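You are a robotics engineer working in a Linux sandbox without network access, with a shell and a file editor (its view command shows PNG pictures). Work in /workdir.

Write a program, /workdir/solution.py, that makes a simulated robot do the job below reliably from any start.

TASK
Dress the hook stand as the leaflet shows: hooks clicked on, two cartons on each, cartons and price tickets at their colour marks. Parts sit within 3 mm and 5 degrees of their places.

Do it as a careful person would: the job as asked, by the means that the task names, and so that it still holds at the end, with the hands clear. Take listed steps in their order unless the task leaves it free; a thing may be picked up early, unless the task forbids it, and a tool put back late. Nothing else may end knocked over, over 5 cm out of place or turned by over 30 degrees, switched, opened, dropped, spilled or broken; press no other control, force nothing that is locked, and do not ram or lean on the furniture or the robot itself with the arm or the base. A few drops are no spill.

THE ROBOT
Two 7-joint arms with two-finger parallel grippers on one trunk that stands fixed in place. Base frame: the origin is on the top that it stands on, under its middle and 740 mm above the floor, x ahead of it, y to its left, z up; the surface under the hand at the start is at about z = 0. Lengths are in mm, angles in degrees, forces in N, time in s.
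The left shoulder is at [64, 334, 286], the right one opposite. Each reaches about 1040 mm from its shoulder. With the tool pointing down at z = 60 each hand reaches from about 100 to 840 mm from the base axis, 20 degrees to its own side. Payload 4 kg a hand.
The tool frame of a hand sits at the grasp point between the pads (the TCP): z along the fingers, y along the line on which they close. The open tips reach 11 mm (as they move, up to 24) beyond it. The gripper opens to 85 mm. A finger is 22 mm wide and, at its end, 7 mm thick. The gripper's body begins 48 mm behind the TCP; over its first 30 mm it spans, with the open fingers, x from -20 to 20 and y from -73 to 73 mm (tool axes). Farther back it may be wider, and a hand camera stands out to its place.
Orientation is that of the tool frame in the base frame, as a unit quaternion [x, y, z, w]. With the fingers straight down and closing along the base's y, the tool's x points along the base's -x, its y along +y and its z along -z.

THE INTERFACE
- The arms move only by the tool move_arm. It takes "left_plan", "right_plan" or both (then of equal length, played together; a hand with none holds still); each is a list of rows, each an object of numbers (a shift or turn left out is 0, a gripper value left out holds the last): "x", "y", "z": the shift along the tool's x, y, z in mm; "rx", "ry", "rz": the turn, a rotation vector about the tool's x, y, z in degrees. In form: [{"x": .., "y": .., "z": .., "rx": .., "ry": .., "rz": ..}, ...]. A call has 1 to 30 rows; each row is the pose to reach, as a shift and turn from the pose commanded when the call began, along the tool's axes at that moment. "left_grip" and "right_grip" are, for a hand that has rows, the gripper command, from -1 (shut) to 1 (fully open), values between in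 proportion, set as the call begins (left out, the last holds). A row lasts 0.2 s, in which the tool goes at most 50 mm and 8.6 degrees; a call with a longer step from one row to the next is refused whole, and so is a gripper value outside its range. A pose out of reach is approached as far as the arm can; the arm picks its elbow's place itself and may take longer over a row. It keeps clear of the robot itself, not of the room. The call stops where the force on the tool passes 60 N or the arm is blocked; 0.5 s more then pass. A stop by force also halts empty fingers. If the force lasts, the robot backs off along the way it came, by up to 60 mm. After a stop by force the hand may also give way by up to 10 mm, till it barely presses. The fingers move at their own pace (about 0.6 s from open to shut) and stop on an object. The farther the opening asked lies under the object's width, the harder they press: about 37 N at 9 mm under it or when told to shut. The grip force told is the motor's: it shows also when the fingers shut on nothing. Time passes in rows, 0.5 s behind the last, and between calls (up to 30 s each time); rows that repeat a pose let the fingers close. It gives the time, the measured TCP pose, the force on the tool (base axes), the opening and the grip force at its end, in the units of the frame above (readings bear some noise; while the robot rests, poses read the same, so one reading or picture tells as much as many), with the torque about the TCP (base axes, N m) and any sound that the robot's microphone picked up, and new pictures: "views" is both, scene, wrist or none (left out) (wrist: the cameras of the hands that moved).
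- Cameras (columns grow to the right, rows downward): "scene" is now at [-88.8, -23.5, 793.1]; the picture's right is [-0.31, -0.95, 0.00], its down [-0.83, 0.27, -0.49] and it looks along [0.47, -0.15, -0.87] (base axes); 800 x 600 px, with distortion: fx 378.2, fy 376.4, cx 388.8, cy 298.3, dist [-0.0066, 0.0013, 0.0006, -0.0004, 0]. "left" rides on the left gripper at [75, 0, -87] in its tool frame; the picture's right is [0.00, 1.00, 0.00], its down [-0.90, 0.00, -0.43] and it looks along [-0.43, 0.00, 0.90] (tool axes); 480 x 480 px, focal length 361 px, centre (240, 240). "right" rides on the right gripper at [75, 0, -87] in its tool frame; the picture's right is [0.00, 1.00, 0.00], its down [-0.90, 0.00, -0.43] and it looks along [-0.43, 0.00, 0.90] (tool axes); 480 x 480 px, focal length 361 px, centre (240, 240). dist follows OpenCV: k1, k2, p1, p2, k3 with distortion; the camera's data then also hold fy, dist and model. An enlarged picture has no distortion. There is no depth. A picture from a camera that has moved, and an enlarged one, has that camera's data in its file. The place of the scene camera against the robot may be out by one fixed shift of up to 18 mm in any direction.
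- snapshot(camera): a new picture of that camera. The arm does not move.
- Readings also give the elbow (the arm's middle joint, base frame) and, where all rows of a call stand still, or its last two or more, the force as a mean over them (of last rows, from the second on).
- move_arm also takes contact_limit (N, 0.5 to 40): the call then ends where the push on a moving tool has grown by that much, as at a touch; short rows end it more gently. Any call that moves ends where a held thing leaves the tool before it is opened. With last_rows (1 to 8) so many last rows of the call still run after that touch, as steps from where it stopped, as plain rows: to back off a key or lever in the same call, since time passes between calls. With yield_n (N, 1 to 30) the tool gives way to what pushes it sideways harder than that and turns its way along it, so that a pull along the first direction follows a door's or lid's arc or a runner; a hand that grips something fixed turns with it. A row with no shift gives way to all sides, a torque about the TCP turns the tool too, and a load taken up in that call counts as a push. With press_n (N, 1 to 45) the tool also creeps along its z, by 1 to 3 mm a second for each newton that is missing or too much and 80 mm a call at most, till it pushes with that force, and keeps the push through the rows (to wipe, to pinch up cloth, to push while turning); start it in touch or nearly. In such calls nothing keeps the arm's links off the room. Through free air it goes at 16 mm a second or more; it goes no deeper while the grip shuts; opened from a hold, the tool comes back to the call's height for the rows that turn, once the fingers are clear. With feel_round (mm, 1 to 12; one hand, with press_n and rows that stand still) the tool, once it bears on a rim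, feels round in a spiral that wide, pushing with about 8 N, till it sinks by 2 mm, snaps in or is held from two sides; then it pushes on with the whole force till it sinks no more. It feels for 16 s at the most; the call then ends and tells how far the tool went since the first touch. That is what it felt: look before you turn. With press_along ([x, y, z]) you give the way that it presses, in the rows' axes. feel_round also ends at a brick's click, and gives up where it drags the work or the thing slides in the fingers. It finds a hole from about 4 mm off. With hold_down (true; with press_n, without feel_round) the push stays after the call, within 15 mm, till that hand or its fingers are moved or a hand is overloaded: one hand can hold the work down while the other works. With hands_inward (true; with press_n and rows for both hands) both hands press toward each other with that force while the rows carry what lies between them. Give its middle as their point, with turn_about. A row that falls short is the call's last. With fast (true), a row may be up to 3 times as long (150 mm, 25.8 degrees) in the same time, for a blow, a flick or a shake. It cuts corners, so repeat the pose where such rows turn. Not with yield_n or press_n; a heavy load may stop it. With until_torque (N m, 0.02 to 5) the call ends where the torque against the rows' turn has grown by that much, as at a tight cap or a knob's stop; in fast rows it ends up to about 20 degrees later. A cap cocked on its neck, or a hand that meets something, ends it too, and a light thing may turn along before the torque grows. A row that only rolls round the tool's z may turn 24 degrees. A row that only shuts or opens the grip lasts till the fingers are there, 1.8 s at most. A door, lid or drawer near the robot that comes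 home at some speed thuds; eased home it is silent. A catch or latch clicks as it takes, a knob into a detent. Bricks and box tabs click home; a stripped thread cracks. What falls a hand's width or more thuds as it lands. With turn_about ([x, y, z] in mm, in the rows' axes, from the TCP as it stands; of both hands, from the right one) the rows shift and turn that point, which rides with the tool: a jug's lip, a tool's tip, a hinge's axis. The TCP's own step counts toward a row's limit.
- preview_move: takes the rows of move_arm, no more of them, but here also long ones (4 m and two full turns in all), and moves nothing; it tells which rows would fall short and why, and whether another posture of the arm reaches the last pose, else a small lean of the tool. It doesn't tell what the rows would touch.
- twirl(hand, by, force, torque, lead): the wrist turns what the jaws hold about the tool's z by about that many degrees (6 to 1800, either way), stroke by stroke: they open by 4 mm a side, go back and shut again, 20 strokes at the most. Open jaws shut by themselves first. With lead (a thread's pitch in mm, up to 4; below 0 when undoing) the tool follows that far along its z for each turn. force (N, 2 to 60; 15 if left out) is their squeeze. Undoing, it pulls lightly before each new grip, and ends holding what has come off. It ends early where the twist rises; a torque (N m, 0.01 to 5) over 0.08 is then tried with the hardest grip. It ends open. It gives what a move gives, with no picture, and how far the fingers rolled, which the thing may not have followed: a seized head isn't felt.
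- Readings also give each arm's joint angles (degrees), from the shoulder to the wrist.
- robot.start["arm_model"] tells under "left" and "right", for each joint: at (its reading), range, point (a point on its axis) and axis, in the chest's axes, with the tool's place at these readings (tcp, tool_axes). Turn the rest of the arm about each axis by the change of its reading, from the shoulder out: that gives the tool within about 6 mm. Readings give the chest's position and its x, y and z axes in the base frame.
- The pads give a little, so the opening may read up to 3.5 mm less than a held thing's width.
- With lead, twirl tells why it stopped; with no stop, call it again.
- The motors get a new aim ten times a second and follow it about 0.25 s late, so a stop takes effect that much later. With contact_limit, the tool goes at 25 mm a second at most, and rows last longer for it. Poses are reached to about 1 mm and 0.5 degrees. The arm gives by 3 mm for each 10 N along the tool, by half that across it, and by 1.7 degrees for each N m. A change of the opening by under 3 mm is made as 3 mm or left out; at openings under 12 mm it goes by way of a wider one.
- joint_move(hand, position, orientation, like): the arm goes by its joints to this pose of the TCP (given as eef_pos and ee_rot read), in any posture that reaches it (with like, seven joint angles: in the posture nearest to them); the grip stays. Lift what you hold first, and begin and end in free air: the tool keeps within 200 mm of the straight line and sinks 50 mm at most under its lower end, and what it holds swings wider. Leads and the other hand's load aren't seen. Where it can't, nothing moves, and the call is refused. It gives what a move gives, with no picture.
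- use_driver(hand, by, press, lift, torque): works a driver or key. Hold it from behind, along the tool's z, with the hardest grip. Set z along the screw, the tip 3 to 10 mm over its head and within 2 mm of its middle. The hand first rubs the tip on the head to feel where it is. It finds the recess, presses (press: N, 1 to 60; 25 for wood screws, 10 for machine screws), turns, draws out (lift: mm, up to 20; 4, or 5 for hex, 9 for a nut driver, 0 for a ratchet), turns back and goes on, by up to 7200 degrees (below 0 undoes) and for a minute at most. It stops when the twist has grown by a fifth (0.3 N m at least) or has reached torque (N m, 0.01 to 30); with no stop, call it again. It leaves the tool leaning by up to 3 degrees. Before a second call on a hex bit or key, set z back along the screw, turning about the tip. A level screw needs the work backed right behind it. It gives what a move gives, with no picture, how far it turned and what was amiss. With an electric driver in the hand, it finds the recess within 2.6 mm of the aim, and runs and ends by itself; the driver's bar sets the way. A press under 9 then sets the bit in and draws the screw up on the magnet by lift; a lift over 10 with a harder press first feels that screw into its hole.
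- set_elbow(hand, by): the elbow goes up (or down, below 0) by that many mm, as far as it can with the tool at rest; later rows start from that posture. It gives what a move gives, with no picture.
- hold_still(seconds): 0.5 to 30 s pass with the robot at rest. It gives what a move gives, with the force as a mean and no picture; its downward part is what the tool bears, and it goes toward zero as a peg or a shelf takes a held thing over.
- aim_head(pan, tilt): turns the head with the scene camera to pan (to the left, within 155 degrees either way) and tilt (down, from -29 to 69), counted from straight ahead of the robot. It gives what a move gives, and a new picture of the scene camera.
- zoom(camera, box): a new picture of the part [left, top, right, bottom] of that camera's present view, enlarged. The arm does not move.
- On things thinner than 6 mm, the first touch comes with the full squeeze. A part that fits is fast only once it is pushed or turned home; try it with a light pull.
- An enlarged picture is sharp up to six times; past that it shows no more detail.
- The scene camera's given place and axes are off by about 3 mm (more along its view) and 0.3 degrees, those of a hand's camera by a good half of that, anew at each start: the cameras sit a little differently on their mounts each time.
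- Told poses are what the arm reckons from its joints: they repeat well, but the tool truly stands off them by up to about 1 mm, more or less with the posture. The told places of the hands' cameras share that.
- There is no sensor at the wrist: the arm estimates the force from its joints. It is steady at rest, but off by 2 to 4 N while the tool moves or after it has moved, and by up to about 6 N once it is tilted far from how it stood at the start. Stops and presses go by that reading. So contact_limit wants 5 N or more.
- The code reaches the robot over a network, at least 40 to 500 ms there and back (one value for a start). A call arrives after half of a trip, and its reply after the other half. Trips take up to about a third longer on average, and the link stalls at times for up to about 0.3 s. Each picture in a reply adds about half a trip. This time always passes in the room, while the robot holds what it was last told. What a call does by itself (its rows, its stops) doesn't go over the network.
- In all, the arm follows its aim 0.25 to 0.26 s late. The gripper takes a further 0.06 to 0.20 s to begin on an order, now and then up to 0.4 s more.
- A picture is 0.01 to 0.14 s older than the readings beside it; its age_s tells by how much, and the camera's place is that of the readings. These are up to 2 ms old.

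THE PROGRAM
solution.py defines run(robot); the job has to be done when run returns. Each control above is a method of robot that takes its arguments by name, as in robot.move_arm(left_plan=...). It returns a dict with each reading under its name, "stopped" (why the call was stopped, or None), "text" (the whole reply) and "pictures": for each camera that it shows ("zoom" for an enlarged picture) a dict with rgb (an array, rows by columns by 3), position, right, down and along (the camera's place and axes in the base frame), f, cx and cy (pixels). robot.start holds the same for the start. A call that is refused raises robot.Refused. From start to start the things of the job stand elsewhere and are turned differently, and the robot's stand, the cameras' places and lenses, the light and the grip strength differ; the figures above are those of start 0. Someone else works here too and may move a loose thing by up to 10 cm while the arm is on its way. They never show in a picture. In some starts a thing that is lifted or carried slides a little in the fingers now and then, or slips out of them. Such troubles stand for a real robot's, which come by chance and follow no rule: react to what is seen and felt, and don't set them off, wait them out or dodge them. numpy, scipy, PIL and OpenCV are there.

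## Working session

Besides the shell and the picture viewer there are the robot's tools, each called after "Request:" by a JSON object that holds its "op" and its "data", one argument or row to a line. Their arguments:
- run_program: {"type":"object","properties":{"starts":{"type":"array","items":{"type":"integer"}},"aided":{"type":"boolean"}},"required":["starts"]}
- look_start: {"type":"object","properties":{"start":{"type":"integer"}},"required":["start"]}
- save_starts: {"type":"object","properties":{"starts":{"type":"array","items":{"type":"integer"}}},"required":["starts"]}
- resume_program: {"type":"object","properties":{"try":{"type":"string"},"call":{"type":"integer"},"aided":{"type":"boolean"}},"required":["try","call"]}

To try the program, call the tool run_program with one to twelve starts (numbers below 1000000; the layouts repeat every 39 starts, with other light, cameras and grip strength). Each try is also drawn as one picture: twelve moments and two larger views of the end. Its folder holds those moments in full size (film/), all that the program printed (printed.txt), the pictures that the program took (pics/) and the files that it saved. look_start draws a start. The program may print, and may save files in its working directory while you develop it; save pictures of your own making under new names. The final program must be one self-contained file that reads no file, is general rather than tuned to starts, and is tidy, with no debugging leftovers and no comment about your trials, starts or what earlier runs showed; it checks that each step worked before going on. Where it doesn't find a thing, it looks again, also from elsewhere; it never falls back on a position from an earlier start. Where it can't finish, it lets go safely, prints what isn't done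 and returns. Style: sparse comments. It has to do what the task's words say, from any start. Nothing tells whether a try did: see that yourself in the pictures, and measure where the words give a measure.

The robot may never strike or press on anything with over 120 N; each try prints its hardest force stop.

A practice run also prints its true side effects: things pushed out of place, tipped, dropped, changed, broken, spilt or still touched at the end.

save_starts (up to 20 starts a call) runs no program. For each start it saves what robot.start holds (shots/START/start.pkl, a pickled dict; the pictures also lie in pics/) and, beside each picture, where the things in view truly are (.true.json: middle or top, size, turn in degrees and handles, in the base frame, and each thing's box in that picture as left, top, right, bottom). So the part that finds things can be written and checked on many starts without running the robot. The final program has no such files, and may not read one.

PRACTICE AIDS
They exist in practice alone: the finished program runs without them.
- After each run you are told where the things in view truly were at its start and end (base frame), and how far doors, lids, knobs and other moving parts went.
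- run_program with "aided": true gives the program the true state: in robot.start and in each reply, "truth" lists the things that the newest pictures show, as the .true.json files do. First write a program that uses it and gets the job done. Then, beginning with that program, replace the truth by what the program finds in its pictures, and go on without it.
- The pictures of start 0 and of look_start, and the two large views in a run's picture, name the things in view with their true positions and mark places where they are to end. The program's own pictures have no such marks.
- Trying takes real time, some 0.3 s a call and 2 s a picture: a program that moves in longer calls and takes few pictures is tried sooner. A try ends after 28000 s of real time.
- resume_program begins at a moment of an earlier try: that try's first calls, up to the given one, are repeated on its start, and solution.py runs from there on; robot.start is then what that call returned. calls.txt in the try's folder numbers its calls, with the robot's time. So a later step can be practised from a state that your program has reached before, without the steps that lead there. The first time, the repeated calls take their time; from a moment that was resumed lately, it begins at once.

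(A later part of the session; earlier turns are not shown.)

```bash
cd /workdir && cat src/f_work.py
```

```text
# ---------------------------------------------------------------- looking about

def head_search(robot):
    """The head's view and the stand in it; the head turns if the stand isn't in sight."""
    picture, (pan, tilt) = robot.start["pictures"]["scene"], robot.start["head pan, tilt"]
    for turn in (0, 25, -25, 55, -55):
        if turn:
            picture = robot.aim_head(pan=float(pan + turn), tilt=float(tilt))["pictures"]["scene"]
        view = View(picture, camera_of(picture))
        result = find_stand(view, itertools.product(range(160, 520, 110), range(-440, 441, 110)))
        if result.support > 0.5:
            return view, level(result.X, 0.0)
    raise Trouble("the stand is not in sight")


class Scout:
    """Takes one arm about the table, with the other folded out of its way, and keeps the world up to date
    with what its camera sees. The arm that is nearer to the stand does the work; the farther one only fetches."""

    def __init__(self, robot):
        head, stand = head_search(robot)
        self.nearer, self.farther = sorted((Arm(robot, side) for side in ("left", "right")),
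                                           key=lambda arm: np.linalg.norm(arm.reach.shoulder - stand[:3, 3]))
        self.world = World(stand, self.nearer.reach.shoulder, self.farther.reach.shoulder)
        self.world.chart(head)
        self.load, self.in_hand = None, np.eye(4)
        self.arm, self.came_from = self.nearer, self.nearer.tool

    def planner(self, *without, arm=None):
        arm = arm or self.arm
        taker = None if arm is self.nearer else self.planner(*without, arm=self.nearer)
        return Planner(arm.reach, self.world if arm is self.arm else self.world.swapped(), (self.load, *without), taker)

    def use(self, arm):
        if arm is not self.arm:
            self.travel(self.arm.reach.home, FULL_GAP)
            self.arm.fold(self.arm.reach.folded)
            self.arm, self.world, self.came_from = arm, self.world.swapped(), arm.reach.home
            arm.fold(arm.reach.home)
            if arm.view is None:
                self.calibrate()

    def balls(self, opening=None):
        """The hand as it is and as it is about to open or shut, with its load."""
        balls = [hand_balls(gap) for gap in {round(self.arm.gap), round(self.arm.gap if opening is None else opening)}]
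        return np.vstack(balls + ([load_balls(self.load.shape, self.in_hand)] if self.load else []))

    def travel(self, B, opening=None):
        """Go to B by a clear way and take a picture there; if the arm can't follow that way, by another."""
        arm = self.arm
        for detour in (False, True):
            arm.straighten()
            arcs = self.planner().route(arm.tool, B, self.balls(opening), bool(self.load), self.came_from, detour)
            self.came_from = arm.aim = arm.tool
            with contextlib.suppress(OutOfReach):
                arm.fly(arcs, opening)
                note("travel", len(arcs), six(arm.tool), np.round(apart(arm.tool, B), 1), arm.read("joint angles").round())
                if max(apart(arm.tool, B)) < 6:
                    return arm.view
        raise Trouble("the arm falls short")

    def viewpoints(self, target, distance, sides, slants):
        planner, reach, balls = self.planner(), self.arm.reach, self.balls(None if self.load else FULL_GAP)
        for side, slant in itertools.product(sides, slants):
            B = looking(target, distance, side, slant)
            if reach.room(B) > 4 and reach.lean(B) > -14 and lowest(B, balls) > LAYER + 15 and planner.gap(B, balls) > 18:
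                yield B

    def go_to_any(self, poses):
        for B in poses:
            with contextlib.suppress(Trouble):
                return self.travel(B, None if self.load else FULL_GAP)
        return None

    def view_of(self, target, distance, sides, slants):
        """A picture from the first of these viewpoints that the hand gets to."""
        if self.go_to_any(self.viewpoints(target, distance, sides, slants)) is None:
            raise Trouble("there is no place to look from")
        return self.arm.view

    def calibrate(self):
        """Three views of the stand give its place, the camera's seat on the hand and the order of the colours."""
        arm, world = self.arm, self.world
        for _ in range(3):
            S = world.stand
            sides = heading(S) + np.array([-65, 0, 65]) * np.sign(-arm.reach.shoulder[1])
            choices = (self.viewpoints(carry(S, (70, 0, 40)), 430, side + np.array([0, 25, -25, 50, -50]), (30, 20, 40, 10))
                       for side in sides)
            views = list(filter(None, map(self.go_to_any, choices)))
            if not views:
                break
            told = views[0].camera
            result = fit(STAND, "stand", S, views, (20, 20, 0.1, 0.02, 0.02, 3), 12,
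                         blocks=Boxes(world.things()), mount=(2, 2, 3, 0.2, 0.2, 0.2))
            shown, count = world.marks(views, result.X)
            colours = [COLOURS[i] for i in shown.argmax(1)]
            plain = len(set(colours)) == len(COLOURS) and all(shown.max(1) > 0.6 * count)
            note("calibrate", six(result.X), np.round(result[1:], 2), colours, shown.max(1).round(), count)
            if result.support > 0.75 and (plain or world.colours):
                world.colours = world.colours or colours
                arm.trim = arm.trim @ inv(told) @ views[0].camera
                world.set_stand(level(result.X, 0.0))
                return views
            self.seek_stand(arm.view)
        raise Trouble("the stand and its marks can't be made out")

    def seek_stand(self, view):
        x, y, _ = carry(self.world.stand, STAND.middle)
        result = find_stand(view, itertools.product((x - 60, x + 60), (y - 60, y + 60)))
        note("seek stand", None if result.X is None else six(result.X), np.round(result[1:], 2))
        if result.support > 0.6:
            self.world.set_stand(level(result.X, 0.0))

    def sight_stand(self, reach=3.0):
        """Measure the stand in the newest picture; false if it isn't where it was."""
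        world, view = self.world, self.arm.view
        result = world.measure_stand(view, reach)
        shown, count = world.marks([view], result.X)
        astray = sum(row.sum() - row[COLOURS.index(colour)] for row, colour in zip(shown, world.colours))
        note("stand", six(result.X), np.round(result[1:], 2), round(astray), count.sum())
        if result.support < 0.64 and result.seen > 30 or astray > max(5, 0.3 * count.sum()):
            return False
        if result.seen > 70:
            world.set_stand(level(result.X, np.clip(result.X[2, 3], -2, 2)))
        return True

    def find_stand_again(self):
        for side in (0, 50, -50):
            S = self.world.stand
            view = self.view_of(carry(S, (60, 0, 40)), 520, (heading(S) + side, heading(S)), (15, 25, 5, 35))
            if not self.sight_stand():
                self.seek_stand(view)
            if self.sight_stand():
                return
        raise Trouble("the stand can't be found")

    def stand_has_moved(self):
        """Whether the newest picture, taken for something else, plainly shows the stand out of its place."""
        result = self.world.measure_stand(self.arm.view, 3.0)
        return result.seen > 200 and result.support < 0.53

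    def notice(self):
        self.world.check(self.arm.view, [self.load])
        self.world.search([self.arm.view], [self.load])

    def scan(self, views):
        views[:] = *views[-5:], self.arm.view
        self.world.check(views[-1])
        self.world.search(views)
        self.world.chart(views[-1])
        if self.stand_has_moved():
            self.find_stand_again()

    def hunt(self, wanted, limit, views=()):
        """While `wanted()` lists parts, study what may be one of them, or else look over the likeliest places."""
        views = list(views)
        for _ in range(limit):
            parts = wanted()
            if not parts:
                break
            hint = self.world.lead(parts)
            if hint is None:
                self.sweep(parts, views)
            else:
                self.study(hint, views)

    def sweep(self, parts, views):
        world, shoulder = self.world, self.arm.reach.shoulder
        want = world.likely(parts) * (np.linalg.norm(CELLS - shoulder, axis=1) < 900)

        def worth(B):
            view = self.arm.foresee(B)
            novel = min((np.linalg.norm(view.eye - old.eye) / 250 for old in views), default=1.0)
            return want[world.in_sight(view)].sum() * (0.3 + 0.7 * min(novel, 1.0))

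        target = CELLS[cv2.GaussianBlur(want.reshape(GRID.shape[:2]), (0, 0), 4).argmax()] + (0, 0, 20)
        sides = math.degrees(math.atan2(*(target - shoulder)[1::-1])) + np.array([0, 45, -45, 90, -90])
        poses = [B for distance in (430, 500) for B in self.viewpoints(target, distance, sides, (10, 30, 50, -10, -30))]
        for part in parts:
            part.unsearched[np.linalg.norm(CELLS - target, axis=1) < 120] *= 0.5
        if self.go_to_any(sorted(poses, key=worth, reverse=True)[:3]):
            note("sweep", target.round(), len(world.known()))
            self.scan(views)

    def study(self, hint, views):
        """Look at a patch closely and aslant from several sides, until it is made out or proves to be nothing."""
        world, spot, close, count = self.world, hint.spot, [], len(self.world.missing(hint.paint))
        screens = Boxes(world.screens())
        for part in world.missing(hint.paint):
            part.unstudied[np.linalg.norm((CELLS - spot)[:, :2], axis=1) < 70] *= 0.02

        def worth(tool):
            view = self.arm.foresee(tool)
            clear = view.shows(spot + CORNERS * (20, 20, 10), screens).mean()
            return clear * min(55, *(parallax([view, old], spot) for old in close), 99) - apart(tool, self.arm.tool)[1] / 20

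        for _ in range(5):
            poses = sorted(self.viewpoints(spot, 330, range(0, 360, 30), (45, 30, 10, -20, -40, 60)), key=worth, reverse=True)
            if not self.go_to_any(poses[:4]):
                return
            close.append(self.arm.view)
            self.scan(views)
            if len(world.missing(hint.paint)) < count:
                return
            cloud, corner, spot, size = world.carve(close if len(close) > 1 else [*close, hint.unpack()], hint.paint, spot)
            note("study", hint.paint, spot.round(), size)
            if size < 15 or len(close) > 2 and world.make_out(close, hint.paint, cloud, corner, spot):
                return

    def survey(self):
        """Find the hooks, the cartons and the rack of tickets."""
        world = self.world
        views = self.calibrate()
        for n, view in enumerate(views, 1):
            world.search(views[n:] + views[:n])
            world.chart(view)

        def wanted():
            racked = any(part.shape is TICKET for part in world.known())
            return [part for part in world.parts if part.X is None and not (racked and part.shape is TICKET)]

        self.hunt(wanted, 10, views)


# ---------------------------------------------------------------- the work

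CARTON_SQUEEZE = 5.5
SWING = 1.2
SWUNG = pose(*CARTON.middle, pitch=-0.85) @ pose(*-CARTON.middle)
PRESSER = pose(-1, 0, 28, pitch=20, roll=180) @ pose(-11, 0, -tip_reach(0))
LOOSE = (3, 3, 1.5, 3, 2, 3)
SETTLED = {HOOK: LOOSE, CARTON: (3, 3, 0.4, 0.7, 0.3, 3), TICKET: (1, 1.5, 1.5, 1, 2, 1)}
SLIDES = sorted(itertools.product(range(0, 31, 6), range(-72, 73, 12)), key=lambda s: s[0] + abs(s[1]))


def best_of(plans):
    return max(filter(None, plans), key=lambda plan: plan.worth, default=None)


class Dresser(Scout):
    def __init__(self, robot):
        super().__init__(robot)
        self.jobs, self.trail, self.presses = [], [], Counter()
        self.glimpse, self.shaken = None, False

    def left(self):
        return [job for job in self.jobs if not any(part.job is job for part in self.world.parts)]

    def dress(self):
        """Do the steps in their order; within a step, the job that has been tried least."""
        self.farther.fold(self.farther.reach.folded)
        self.survey()
        self.jobs, tries = jobs_for(self.world.colours), Counter()
        while self.left():
            step = self.left()[0].step
            job = min((job for job in self.left() if job.step == step), key=lambda job: tries[job.name] // 2)
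            tries[job.name] += 1
            if tries[job.name] > 14:
                raise Trouble(f"the {job.name} can't be fitted")
            note("=====", job.name)
            try:
                self.do(job)
            except Trouble as trouble:
                note("TROUBLE", trouble)
                self.back_out(job)
            if self.load:
                self.put_aside(job)
            if "pop" in self.arm.heard:
                self.doubt_hook(self.arm.heard.pop("pop"))
            if self.shaken or job.step > 0 and all(other.step > job.step for other in self.left()):
                self.inspect()

    def doubt_hook(self, spot):
        """The hook nearest to this spot has come unclicked."""
        hooks = [part for part in self.world.parts if part.shape is HOOK and part.job]
        for hook in sorted(hooks, key=lambda hook: np.linalg.norm(hook.middle - spot))[:1]:
            hook.job, self.shaken = None, bool(self.hung())

    def stand_clear(self):
        """End with nothing in the fingers and the hand well above everything."""
        with contextlib.suppress(Trouble):
            self.retrace()
            if self.load:
                self.put_aside(None)
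        with contextlib.suppress(Trouble):
            if lowest(self.arm.tool, self.balls()) < RAIL_TOP + 40:
                self.travel(raised(self.arm.tool, RAIL_TOP + 50 - lowest(self.arm.tool, self.balls())))

    def do(self, job):
        """Shift, drag or clear the way until the part can be fitted, and fit it."""
        for _ in range(8):
            self.use(self.nearer)
            plan = self.choose(job)
            note("plan", plan.action, plan.part.paint, six(plan.part.X), plan.worth and round(plan.worth, 1), plan.hold and six(plan.hold.tool)[3:], plan.descent and (plan.descent.opening, len(plan.descent.way)), None if plan.spot is None else six(plan.spot))
            if plan.action == "press":
                self.travel(raised(self.world.stand @ job.goal @ PRESSER, 70), 0.0)
                return self.press_home(plan.part, job)
            if plan.action == "drag":
                self.drag(plan)
            elif plan.action == "unhang":
                self.unhang(plan)
            elif plan.action in ("shift", "fetch"):
                self.use(self.farther if plan.action == "fetch" else self.nearer)
                self.take(plan)
                self.lift()
                self.set_down(plan.spot)
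            elif self.left()[0].step < job.step:
                return None
            elif plan.part.shape is CARTON and plan.part.on_stand is not None:
< truncated lines 310-529 >
....bring(raised(hanging(x, job.goal[1, 3]), 3.5)), self.bring(job.near), touch=6):
            self.trail = []
            part = self.let_go(job)
            self.withdraw(45, 35)
            self.examine(part, job)
            raise Trouble("the carton won't come off")
        self.retrace()
        self.put_aside(job)

    def lift(self):
        arm = self.arm
        if arm.go(toward(arm.aim, self.trail[-1], 14), touch=14):
            arm.fingers(arm.gap + 10)
            self.load = None
            raise Trouble("the part is stuck")
        self.trail[0] = raised(self.trail[0], max(0.0, LAYER + 30 - lowest(self.trail[0], self.balls())))
        arm.go(*self.trail[::-1], step=30, look=True)
        self.trail = []
        self.sight_load()

    def lies_as_before(self):
        """Whether the print on the part in the hand is where the camera saw it last."""
        if self.arm.gap < 1.2:
            raise Trouble("the part has left the fingers")
        if self.glimpse is None or self.load.shape is HOOK:
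            return False
        return same_print(self.glimpse[0], self.arm.view, self.load.shape.drawn.at(self.glimpse[1])[0])

    def sight_load(self, slides=SLIDES):
        """Measure how the part lies in the fingers."""
        arm, part, view, still = self.arm, self.load, self.arm.view, self.lies_as_before()
        tool, squeeze = view.camera @ inv(arm.mount), np.eye(4)
        pads, before = tool @ pose(z=tip_reach(arm.gap) - 6), tool @ self.in_hand
        round_it = {"blocks": Boxes(self.world.screens([part])), "alike": self.world.alike(part)}
        closing = np.abs(self.in_hand[1, :3]).argmax()
        spread, reach = np.array([4, 4, 4, *[3 if part.shape is TICKET and closing else 0.7] * 3]), 4.0
        spread[[closing, closing + 3]] = 1.5, 6
        if still:
            spread, reach = np.minimum(spread, 0.3), 2.0
        if part.shape is CARTON:
            squeeze[closing, closing] = min(1.0, arm.gap / (2 * CARTON.solid.halves[0, closing]))
        fits = []
        for sink, pitch in slides[:1] if still else slides:
            X = raised(pads @ pose(pitch=pitch) @ inv(pads) @ before, -sink)
            fits.append(fit(part.shape, part.paint, X @ squeeze, [view], spread, reach, frame(pads[:3, 3], X[:3, :3]), **round_it))
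            if fits[-1].support > 0.85 and fits[-1].fill > 0.5 and fits[-1].seen > 45:
                break
        best = max(fits, key=lambda result: merit(result) + 0.08 * (result is fits[0]) - 5 / (result.seen + 1))
        X = best.X @ inv(squeeze)
        note("  load", still, six(inv(before) @ X), np.round(best[1:], 2), len(fits))
        if not is_likely(best, part.shape):
            self.glimpse = None
            raise Trouble("the part can't be made out in the hand")
        part.X, self.in_hand, self.glimpse = X, inv(tool) @ X, (view, X)

    def hold(self):
        return Hold(inv(self.in_hand), round(self.arm.gap), 0.0)

    def bring(self, on_stand):
        return self.world.stand @ on_stand @ inv(self.in_hand)

    def check_hold(self, job):
        if self.planner().fitting(job, self.hold()) < 1:
            raise Trouble("the part can't be fitted as it is held")

    def approach(self, job):
        """Bring the part before its place, and line it up by the camera."""
        self.travel(self.planner().gate(job, inv(self.in_hand)))
        self.sight_load()
        if not self.sight_stand(7.0):
            self.find_stand_again()
            raise Trouble("the stand has been moved")
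        self.notice()
        self.check_hold(job)
        self.work(self.bring(job.near), step=25, look=True)
        self.line_up(job.near)

    def line_up(self, on_stand):
        """Close to the stand: see that the part hasn't slid, and correct its pose."""
        for _ in range(4):
            if self.load.shape is HOOK:
                self.sight_load()
            elif not self.lies_as_before():
                before = self.in_hand
                self.sight_load(SLIDES[:1])
                if self.load.shape.differs(before, self.in_hand) > 2.5:
                    raise Trouble("the part has slid")
            self.load.X = self.arm.tool @ self.in_hand
            if not self.sight_stand():
                raise Trouble("the stand is not where it was")
            error = self.load.shape.differs(self.load.X, self.world.stand @ on_stand)
            note("  line up", six(inv(self.world.stand @ on_stand) @ self.load.X), round(error, 1))
            if error < 2.5:
                return
            if self.arm.go(self.bring(on_stand), touch=6, look=True):
                raise Trouble("the part met something")
        raise Trouble("the part won't line up")

    def let_go(self, job):
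        part = self.load
        self.arm.fingers(self.arm.gap + RELEASE[part.shape] + (part.shape is CARTON))
        part.X, part.on_stand = self.world.stand @ job.goal, job.goal
        self.load, self.trail = None, []
        return part

    def clip_on(self, job, nudge):
        arm, shift = self.arm, pose(0.6 * nudge)
        if self.work(self.bring(raised(job.near @ shift, -2)), self.bring(raised(job.goal @ shift, HOOK_LET_GO)), touch=7):
            raise Trouble("the hook caught on the rail")
        part = self.let_go(job)
        arm.go(raised(arm.aim, 45), step=15)
        self.press_home(part, job)

    def press_home(self, part, job):
        """Push the clip down with shut fingers until it clicks."""
        arm, world = self.arm, self.world
        arm.go(raised(world.stand @ job.goal @ PRESSER, 25), opening=0, look=True)
        self.examine(part, job)
        if part.X is None or HOOK.differs(part.on_stand, job.goal) > 9:
            raise Trouble("the hook doesn't sit on the rail")
        presser = world.stand @ job.goal @ PRESSER
        arm.heard.pop("snap", None)
        for force in (24, 34):
            self.work(raised(presser, 6), raised(presser, -force / 2), touch=force)
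            note("  press", six(inv(presser) @ arm.tool), arm.read("force"), list(arm.heard))
            self.retrace()
            self.presses[job.name] += HOOK.differs(part.on_stand, job.goal) < 2.5
            if "snap" in arm.heard or self.presses[job.name] > 3:
                part.job, part.on_stand, part.X = job, job.goal, world.stand @ job.goal
                return arm.go(raised(presser, 50), opening=60)
        raise Trouble("the hook did not click")

    def hang(self, job, nudge):
        shift = pose(z=nudge)
        if self.work(self.bring(job.near @ shift @ pose(-2)), self.bring(self.threaded(job) @ shift), touch=6, look=True):
            raise Trouble("the carton caught on the hook")
        self.settle(job)

    @staticmethod
    def threaded(job):
        """Let go, a carton swings forward a little, as it bears on the sloping wire."""
        return job.goal @ pose(-SWING, 0, 3.5)

    def settle(self, job):
        arm, threaded = self.arm, self.threaded(job)
        self.line_up(threaded)
        arm.go(self.bring(threaded), self.bring(raised(threaded, -3.7)), step=2)
        part = self.let_go(job)
        self.withdraw(45, 35)
        self.accept(part, job)

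    def slot_in(self, job, nudge):
        """Lower the ticket; where it meets the slot's rim, try a little farther back and forward."""
        arm = self.arm
        self.trail.append(arm.aim)
        for shift in (-0.8, -1.6, 0.0, -2.4, 0.8):
            goal = job.goal @ pose(shift, yaw=2 * nudge)
            arm.go(self.bring(raised(goal, 13)), self.bring(raised(goal, -0.5)), touch=10)
            height = (inv(self.world.stand @ job.goal) @ arm.tool @ self.in_hand)[2, 3]
            note("  slot", shift, round(height, 1), arm.read("force"))
            if height < 3:
                break
            arm.go(raised(arm.aim, 5))
        else:
            raise Trouble("the ticket caught on its slot")
        part = self.let_go(job)
        self.withdraw(30, 70)
        self.accept(part, job)

    def withdraw(self, back, up):
        clear = self.arm.aim @ pose(z=-back)
        self.trail = [raised(clear, up), clear]
        self.arm.go(clear, raised(clear, up), step=15, look=True)
        self.trail = []

    def set_down(self, spot):
        arm, part = self.arm, self.load
        self.travel(hover(spot @ inv(self.in_hand), self.balls(), 30))
        self.sight_load()
        self.notice()
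        tool = spot @ inv(self.in_hand)
        if self.planner().taking(part.shape, raised(spot, 8), self.hold(), extras=(14,)).ease < 1:
            raise Trouble("there is no room to set the part down")
        self.work(raised(tool, arm.aim[2, 3] - tool[2, 3] - 15), raised(tool, 15), step=20)
        arm.go(raised(tool, -0.3), touch=6)
        self.release(spot)

    def release(self, X):
        arm, part = self.arm, self.load
        arm.fingers(min(arm.gap + 14, FULL_GAP))
        part.X, part.spread, self.load = X, RESTING, None
        arm.go(raised(arm.aim, 35), step=10)
        arm.go(self.trail[0], look=True)
        self.trail = []
        self.notice()

    def put_aside(self, job):
        """Set the held part down on a free place: properly if it can be made out, else by touch."""
        part = self.load
        spots = self.planner().free_spots(self.arm.tool[:3, 3])
        ways = [functools.partial(self.park, spots, onward, rest) for onward in (job, None) for rest in part.shape.rests]
        for way in ways + [functools.partial(self.lay_down, cell) for cell in (*spots[:4], None)]:
            try:
                way()
            except Trouble as trouble:
                note("aside", trouble)
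                self.back_out(job)
            if not self.load:
                return
        raise Trouble("there is nowhere to set the part down")

    def park(self, spots, job, rest):
        job = job if job and job.shape is self.load.shape else None
        spot = self.planner().parking(self.load, self.hold(), rest, spots, job)
        if spot is not None:
            self.set_down(spot)

    def lay_down(self, cell):
        """Lower the part until it touches, at this place or else where the hand is."""
        arm, part = self.arm, self.load
        if cell is not None:
            self.travel(moved(arm.tool, cell + (0, 0, 220) - arm.tool[:3, 3]))
        if self.world.depth_on_top(arm.tool[:3, 3]) < 50:
            raise Trouble("the hand is not over the top")
        self.work(raised(arm.aim, -lowest(arm.aim, hand_balls(arm.gap))), touch=6)
        self.release(arm.tool @ self.in_hand)
        part.forget()

    def examine(self, part, job, views=None):
        """Measure a part at or near its place on the stand; if it isn't there, it counts as lost."""
        world, y = self.world, job.goal[1, 3]
        part.X = world.stand @ job.goal
        if views is None:
            self.sight_stand()
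        starts = {HOOK: [job.goal @ pose(0, 0, z, pitch=pitch) for z in (8, 14, 20) for pitch in (0, 15)],
                  CARTON: [hanging(x, y) @ pose(yaw=yaw) for yaw in (0, 22, -22) for x in range(14, int(HOOK_TIP), 6)],
                  TICKET: [job.goal @ pose(0, 0, z, roll=roll) for z in (0, 4, 9) for roll in (0, 8, -8)]}[part.shape]
        taken = [other.X for other in world.known([part]) if other.on_stand is not None and other.shape is part.shape]
        fits = []
        settled = job.goal @ SWUNG if part.shape is CARTON else job.goal
        for start, spread in [(settled, SETTLED[part.shape]), *((start, LOOSE) for start in starts)]:
            fits.append(world.measure(part, world.stand @ start, views or [self.arm.view], 3.5, spread))
            if any(part.shape.differs(other, fits[-1].X) < 19 for other in taken):
                fits.pop()
            elif fits[-1].support > 0.8 and fits[-1].fill > 0.5:
                break
        best = max(fits, key=lambda result: merit(result) + 0.08 * (result is fits[0]), default=Fit(None, 0.0, 0, 0.0))
        note("  examine", job.name, None if best.X is None else six(inv(world.stand @ job.goal) @ best.X), np.round(best[1:], 2), len(fits))
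        if not is_likely(best, part.shape) or best is not fits[0] and best.support < 0.65 or not world.can_be(part.shape, best.X):
            part.forget()
        else:
            part.X, part.on_stand, part.spread = best.X, inv(world.stand) @ best.X, LOOSE

    def accept(self, part, job, views=None):
        """Count the job as done if the part sits right (a ticket can't sit too low). A measure from one picture,
        or of a half hidden carton, is trusted less."""
        self.examine(part, job, views)
        part.job = None
        if part.X is not None:
            sunk = max(0.0, (job.goal - part.on_stand)[2, 3]) if part.shape is TICKET else 0.0
            distance, angle = apart(raised(part.on_stand, sunk), job.goal, part.shape.middle)
            note("  off", np.round(carry(part.on_stand, part.shape.middle) - carry(job.goal, part.shape.middle), 1), round(angle, 1))
            hidden = part.shape is CARTON and self.hung(part.on_stand[1, 3], 30)[0] is not part
            if max(distance / 2.6, angle / 4.3) < (2 if not views else 1.5 if hidden else 1):
                part.job = job

    def look_over(self, ys, distance):
        """Three views of the stand from the front, aimed at these places along it."""
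        views = []
        for y, side, slant in zip(ys, (-25, 0, 25), (50, 20, 50)):
            S = self.world.stand
            with contextlib.suppress(Trouble):
                self.use(self.nearer)
                views.append(self.view_of(carry(S, (60, y, 90)), distance, heading(S) + np.array([side, 0]), (slant, 35, 20)))
                if not self.sight_stand(5.0):
                    self.find_stand_again()
                    views = [self.arm.view]
                self.notice()
        return views

    def inspect(self):
        """Measure the cartons and tickets; those that don't sit right, also at a closer look, are to be done again."""
        done, self.shaken = [(part, part.job) for part in self.world.parts if part.job and part.shape is not HOOK], False
        for ys, distance in [((-100, 0, 100), 370), *(((y, y, y), 300) for y in STATIONS)]:
            doubted = [(part, job) for part, job in done if distance > 300 or not part.job and job.goal[1, 3] == ys[0]]
            views = self.look_over(ys, distance) if doubted else []
            for part, job in doubted if views else ():
                self.accept(part, job, views)


def run(robot):
    try:
        dresser = Dresser(robot)
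    except (Trouble, robot.Refused) as trouble:
        print(f"Nothing is done: {trouble}.")
        return
    try:
        dresser.dress()
    except Trouble as trouble:
        print(f"Stopped: {trouble}.")
    finally:
        dresser.stand_clear()
    undone = [job.name for job in dresser.left()] if dresser.jobs else ["all of it"]
    print(f"Not done: {', '.join(undone)}." if undone else "The stand is dressed.")
```

```bash
cd /workdir && sed -n 308,532p src/f_work.py
```

```text
                return None
            elif plan.part.shape is CARTON and plan.part.on_stand is not None:
                self.take(plan)
                self.arm.go(self.arm.aim, look=True)
                self.sight_load(SLIDES[:1])
                return self.settle(job)
            else:
                self.take(plan)
                self.lift()
                return self.place(job)

    def place(self, job):
        """Fit the part in the hand; when that goes wrong and it is still held, draw back and try again."""
        for nudge in (0.0, 1.0, -1.0):
            self.check_hold(job)
            try:
                self.approach(job)
                return {HOOK: self.clip_on, CARTON: self.hang, TICKET: self.slot_in}[job.shape](job, nudge)
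            except Trouble as trouble:
                note("trouble", trouble)
                self.back_out(job)
                self.glimpse = None
                if not self.load:
                    return

    def choose(self, job):
        world = self.world
        if job.step == 1:
            own = self.hung(job.goal[1, 3], 30)
            beside = [part for part in self.hung(job.goal[1, 3], 130) if part not in own and part.on_stand[0, 3] > np.mean(CARTON_X)]
            for part in own:
                part.job = None
            if own[:-1] + beside:
                return self.unhanging(own[:-1] + beside)
        kind = [p for p in world.parts if p.shape is job.shape and p.paint == job.paint and p.job is None]
        missing = [part for part in kind if part.X is None]
        if any(part.last_seen is not None for part in missing) or missing == kind:
            self.hunt(lambda: missing if all(part.X is None for part in missing) else [], 10)
        kind = [part for part in kind if part.X is not None]
        if not kind:
            raise Trouble("the part can't be found")
        kind = [part for part in kind if part.on_stand is not None and abs(part.on_stand[1, 3] - job.goal[1, 3]) < 30] or kind
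        for part in kind:
            if part.shape is HOOK and HOOK.differs(part.X, world.stand @ job.goal) < 9:
                return Plan("press", part)
        kind = [part for part in kind if world.on_plate(part.middle)] or kind
        plan = self.best_way(kind, job)
        if plan:
            return plan
        y = carry(inv(world.stand), kind[0].middle)[1]
        over = [other for other in self.hung(y, 115) if other not in kind and world.on_plate(kind[0].middle, 20)]
        if over:
            return self.unhanging(sorted(over, key=lambda other: abs(other.on_stand[1, 3] - y) // 43))
        for part in kind:
            part.forget()
            part.tried = []
        raise Trouble("there is no way to take the part")

    def best_way(self, parts, job):
        """The best plan for one of these parts: straight to its place; else to shift it, if need be with the other arm;
        else to shift a neighbour; else to drag it. Where there is hardly room to grip it, every other try is a drag."""
        loose = [part for part in parts if part not in self.hung()]
        too_early = self.left()[0].step < job.step and self.world.on_plate(parts[0].middle)
        plan = best_of(self.planner(part).direct(part, part.X, job) for part in parts if not too_early)
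        if plan is None or plan.worth <= 10:
            plan = best_of([plan, *(self.planner(part).shifting(part, job) for part in loose)])
        if plan is None or plan.descent.ease < 3:
            fetch = best_of(self.planner(part, arm=self.farther).shifting(part, job) for part in loose)
            plan = best_of([plan, fetch and fetch._replace(action="fetch", worth=fetch.worth - 4)])
        if plan and plan.part in loose and plan.descent.ease < 2.5 and len(plan.part.tried) % 2:
            return self.planner(plan.part).dragging(plan.part) or plan
        return plan or best_of(self.clearings(loose, job)) or best_of(self.planner(part).dragging(part) for part in loose)

    def clearings(self, parts, job):
        for part, other in itertools.product(parts, self.world.known(parts)):
            if other.on_stand is None and np.linalg.norm(other.middle - part.middle) < 160:
                planner = self.planner(part, other)
                if planner.direct(part, part.X, job) or planner.shifting(part, job):
                    yield self.planner(other).shifting(other, None)

    def hung(self, y=0.0, within=math.inf):
        """The cartons that hang about this place along the rail, the foremost first."""
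        cartons = [part for part in self.world.known() if part.shape is CARTON and part.on_stand is not None]
        return sorted((part for part in cartons if abs(part.on_stand[1, 3] - y) < within), key=lambda part: -part.on_stand[0, 3])

    def job_at(self, carton):
        return min((job for job in self.jobs if job.shape is CARTON), key=lambda job: apart(job.goal, carton.on_stand)[0])

    def unhanging(self, cartons):
        """A plan to take off the first of these cartons that has none before it and that the hand gets at."""
        for part in cartons:
            if part is self.hung(part.on_stand[1, 3], 30)[0]:
                plan = self.planner(part).direct(part, part.X, self.job_at(part))
                if plan:
                    return plan._replace(action="unhang")
        raise Trouble("the carton that is in the way can't be taken off")

    def work(self, *legs, **how):
        """Move among things; the way is kept, to back out by it."""
        self.trail.append(self.arm.aim)
        return self.arm.go(*legs, **how)

    def retrace(self):
        while self.trail:
            self.arm.go(self.trail[-1], step=15)
            self.trail.pop()

    def back_out(self, job):
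        """Back to free air. A part that has left the fingers is looked for at its place, else it counts as lost."""
        arm, where = self.arm, self.arm.tool @ self.in_hand
        for _ in range(3):
            with contextlib.suppress(Trouble):
                arm.wait()
                self.retrace()
                break
        self.trail = []
        if self.load and not arm.holding():
            part, self.load = self.load, None
            part.forget()
            part.last_seen = where[:3, 3] * (1, 1, 0)
            note("dropped", part.last_seen.round())
            self.shaken |= self.world.on_plate(part.last_seen, 120) and bool(self.hung())
            with contextlib.suppress(Trouble):
                if job and part.shape is job.shape and np.linalg.norm((where - self.world.stand @ job.goal)[:2, 3]) < 90:
                    self.view_of(carry(self.world.stand @ job.goal, part.shape.middle), 300, [heading(self.world.stand)], (35, 45, 25))
                    self.examine(part, job)

    def confirm(self, part, X, top, opening):
        """Measure a part from the pose `top` above its hold or, if it isn't seen well from there, from elsewhere."""
        arm, world = self.arm, self.world
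        screens = Boxes(world.screens([part]))

        def shown(tool):
            view = arm.foresee(tool)
            return min(0.6, view.shows(carry(X, part.shape.hull), screens).mean()) * shows_face(view, part.shape, X)

        sides = math.degrees(math.atan2(*(top @ CAMERA - X)[1::-1, 3])) + np.array([0, 40, -40, 90, -90, 180])
        for from_top in (True, False) if shown(top) > 0.55 else (False,):
            if from_top:
                self.travel(top, opening)
            elif not self.go_to_any(sorted(self.viewpoints(part.middle, 330, sides, (25, 40, 10, 55)), key=shown, reverse=True)[:4]):
                raise Trouble("there is no place to look from")
            if self.stand_has_moved():
                self.find_stand_again()
                raise Trouble("the stand has been moved")
            self.notice()
            if part.X is None:
                raise Trouble("the part has gone")
            result = world.measure(part, part.X, [arm.view], 3.0)
            note("  part", six(result.X), np.round(result[1:], 2), round(part.shape.differs(X, result.X), 1))
            if is_likely(result, part.shape):
                part.X = result.X
                return min((part.X @ twin for twin in part.shape.twins), key=lambda Y: apart(X, Y)[1])
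            sides = sides[::-1]
        part.forget()
        raise Trouble("the part is not as it seemed")

    def reach_for(self, plan):
        """Look at the part once more and go down to its hold; tells its pose."""
        arm, part, hold, X, descent = self.arm, plan.part, plan.hold, plan.X, plan.descent
        part.tried.append(X @ hold.tool)
        for _ in range(3):
            before, X = X, self.confirm(part, X, descent.way[-1], descent.opening)
            shift, planner = part.shape.differs(before, X), self.planner(part)
            descent = planner.taking(part.shape, X, hold) if hold.width else planner.pressing(X, hold)
            if descent.ease < 0.3:
                raise Trouble("there is no room for the hand")
            if shift < 10:
                break
        else:
            raise Trouble("the part doesn't stay in its place")
        tool, *way, top = descent.way
        if max(apart(arm.tool, top)) > 15:
            self.travel(top, descent.opening)
        elif abs(descent.opening - arm.gap) > 3 or shift > 3:
            arm.go(top, opening=descent.opening)
        self.trail = [top]
        for M in way[::-1] + [tool] * (hold.width > 0):
            if arm.go(toward(arm.aim, M, 25), M, touch=8) and apart(arm.tool, M)[0] > 2:
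                part.forget()
                raise Trouble("the hand met something")
            self.trail.append(M)
        return X

    def take(self, plan):
        arm, part, hold = self.arm, plan.part, plan.hold
        self.reach_for(plan)
        tool, opening = self.trail.pop(), arm.gap
        arm.fingers(hold.width - CARTON_SQUEEZE if part.shape is CARTON else 0.0)
        if part.shape is TICKET and arm.gap > hold.width + 0.4:
            arm.fingers(arm.gap + 6)
            arm.fingers(0.0)
        note("  gap", arm.gap, arm.read("finger_force"), np.round(apart(arm.tool, tool), 1))
        if not arm.holding() or abs(arm.gap - hold.width) > 4:
            arm.fingers(opening)
            part.forget()
            raise Trouble("the grip missed")
        self.load, self.in_hand, self.glimpse, part.on_stand, part.job = part, inv(hold.tool), None, None, None

    def drag(self, plan):
        arm, part, hold = self.arm, plan.part, plan.hold
        X = self.reach_for(plan)
        goal = plan.spot @ inv(plan.X) @ X
        if not arm.go(raised(X @ hold.tool, 2), raised(X @ hold.tool, -5), touch=6) or (arm.tool - X @ hold.tool)[2, 3] > 4:
            part.forget()
            raise Trouble("the finger tips did not come to bear on the part")
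        start = raised(arm.aim, -2.5)
        note("  bear", six(inv(X @ hold.tool) @ arm.tool), arm.read("force"))
        arm.go(start, line(start, goal @ inv(X) @ start, 5, 3), step=5)
        note("  drawn", arm.read("force"))
        part.X, part.on_stand, part.spread = goal, None, LEANING
        self.trail = (self.planner(part).pressing(goal, hold).way or [None, *self.trail[::-1]])[:0:-1]
        self.retrace()
        part.forget()

    def unhang(self, plan):
        arm, job, x = self.arm, self.job_at(plan.part), plan.part.on_stand[0, 3]
        self.take(plan)
        arm.go(arm.aim, look=True)
        self.sight_load(SLIDES[:1])
        self.trail = [self.planner().gate(job, inv(self.in_hand))]
        if arm.go(self.bring(raised(hanging(x, job.goal[1, 3]), 3.5)), self.bring(job.near), touch=6):
            self.trail = []
            part = self.let_go(job)
            self.withdraw(45, 35)
```

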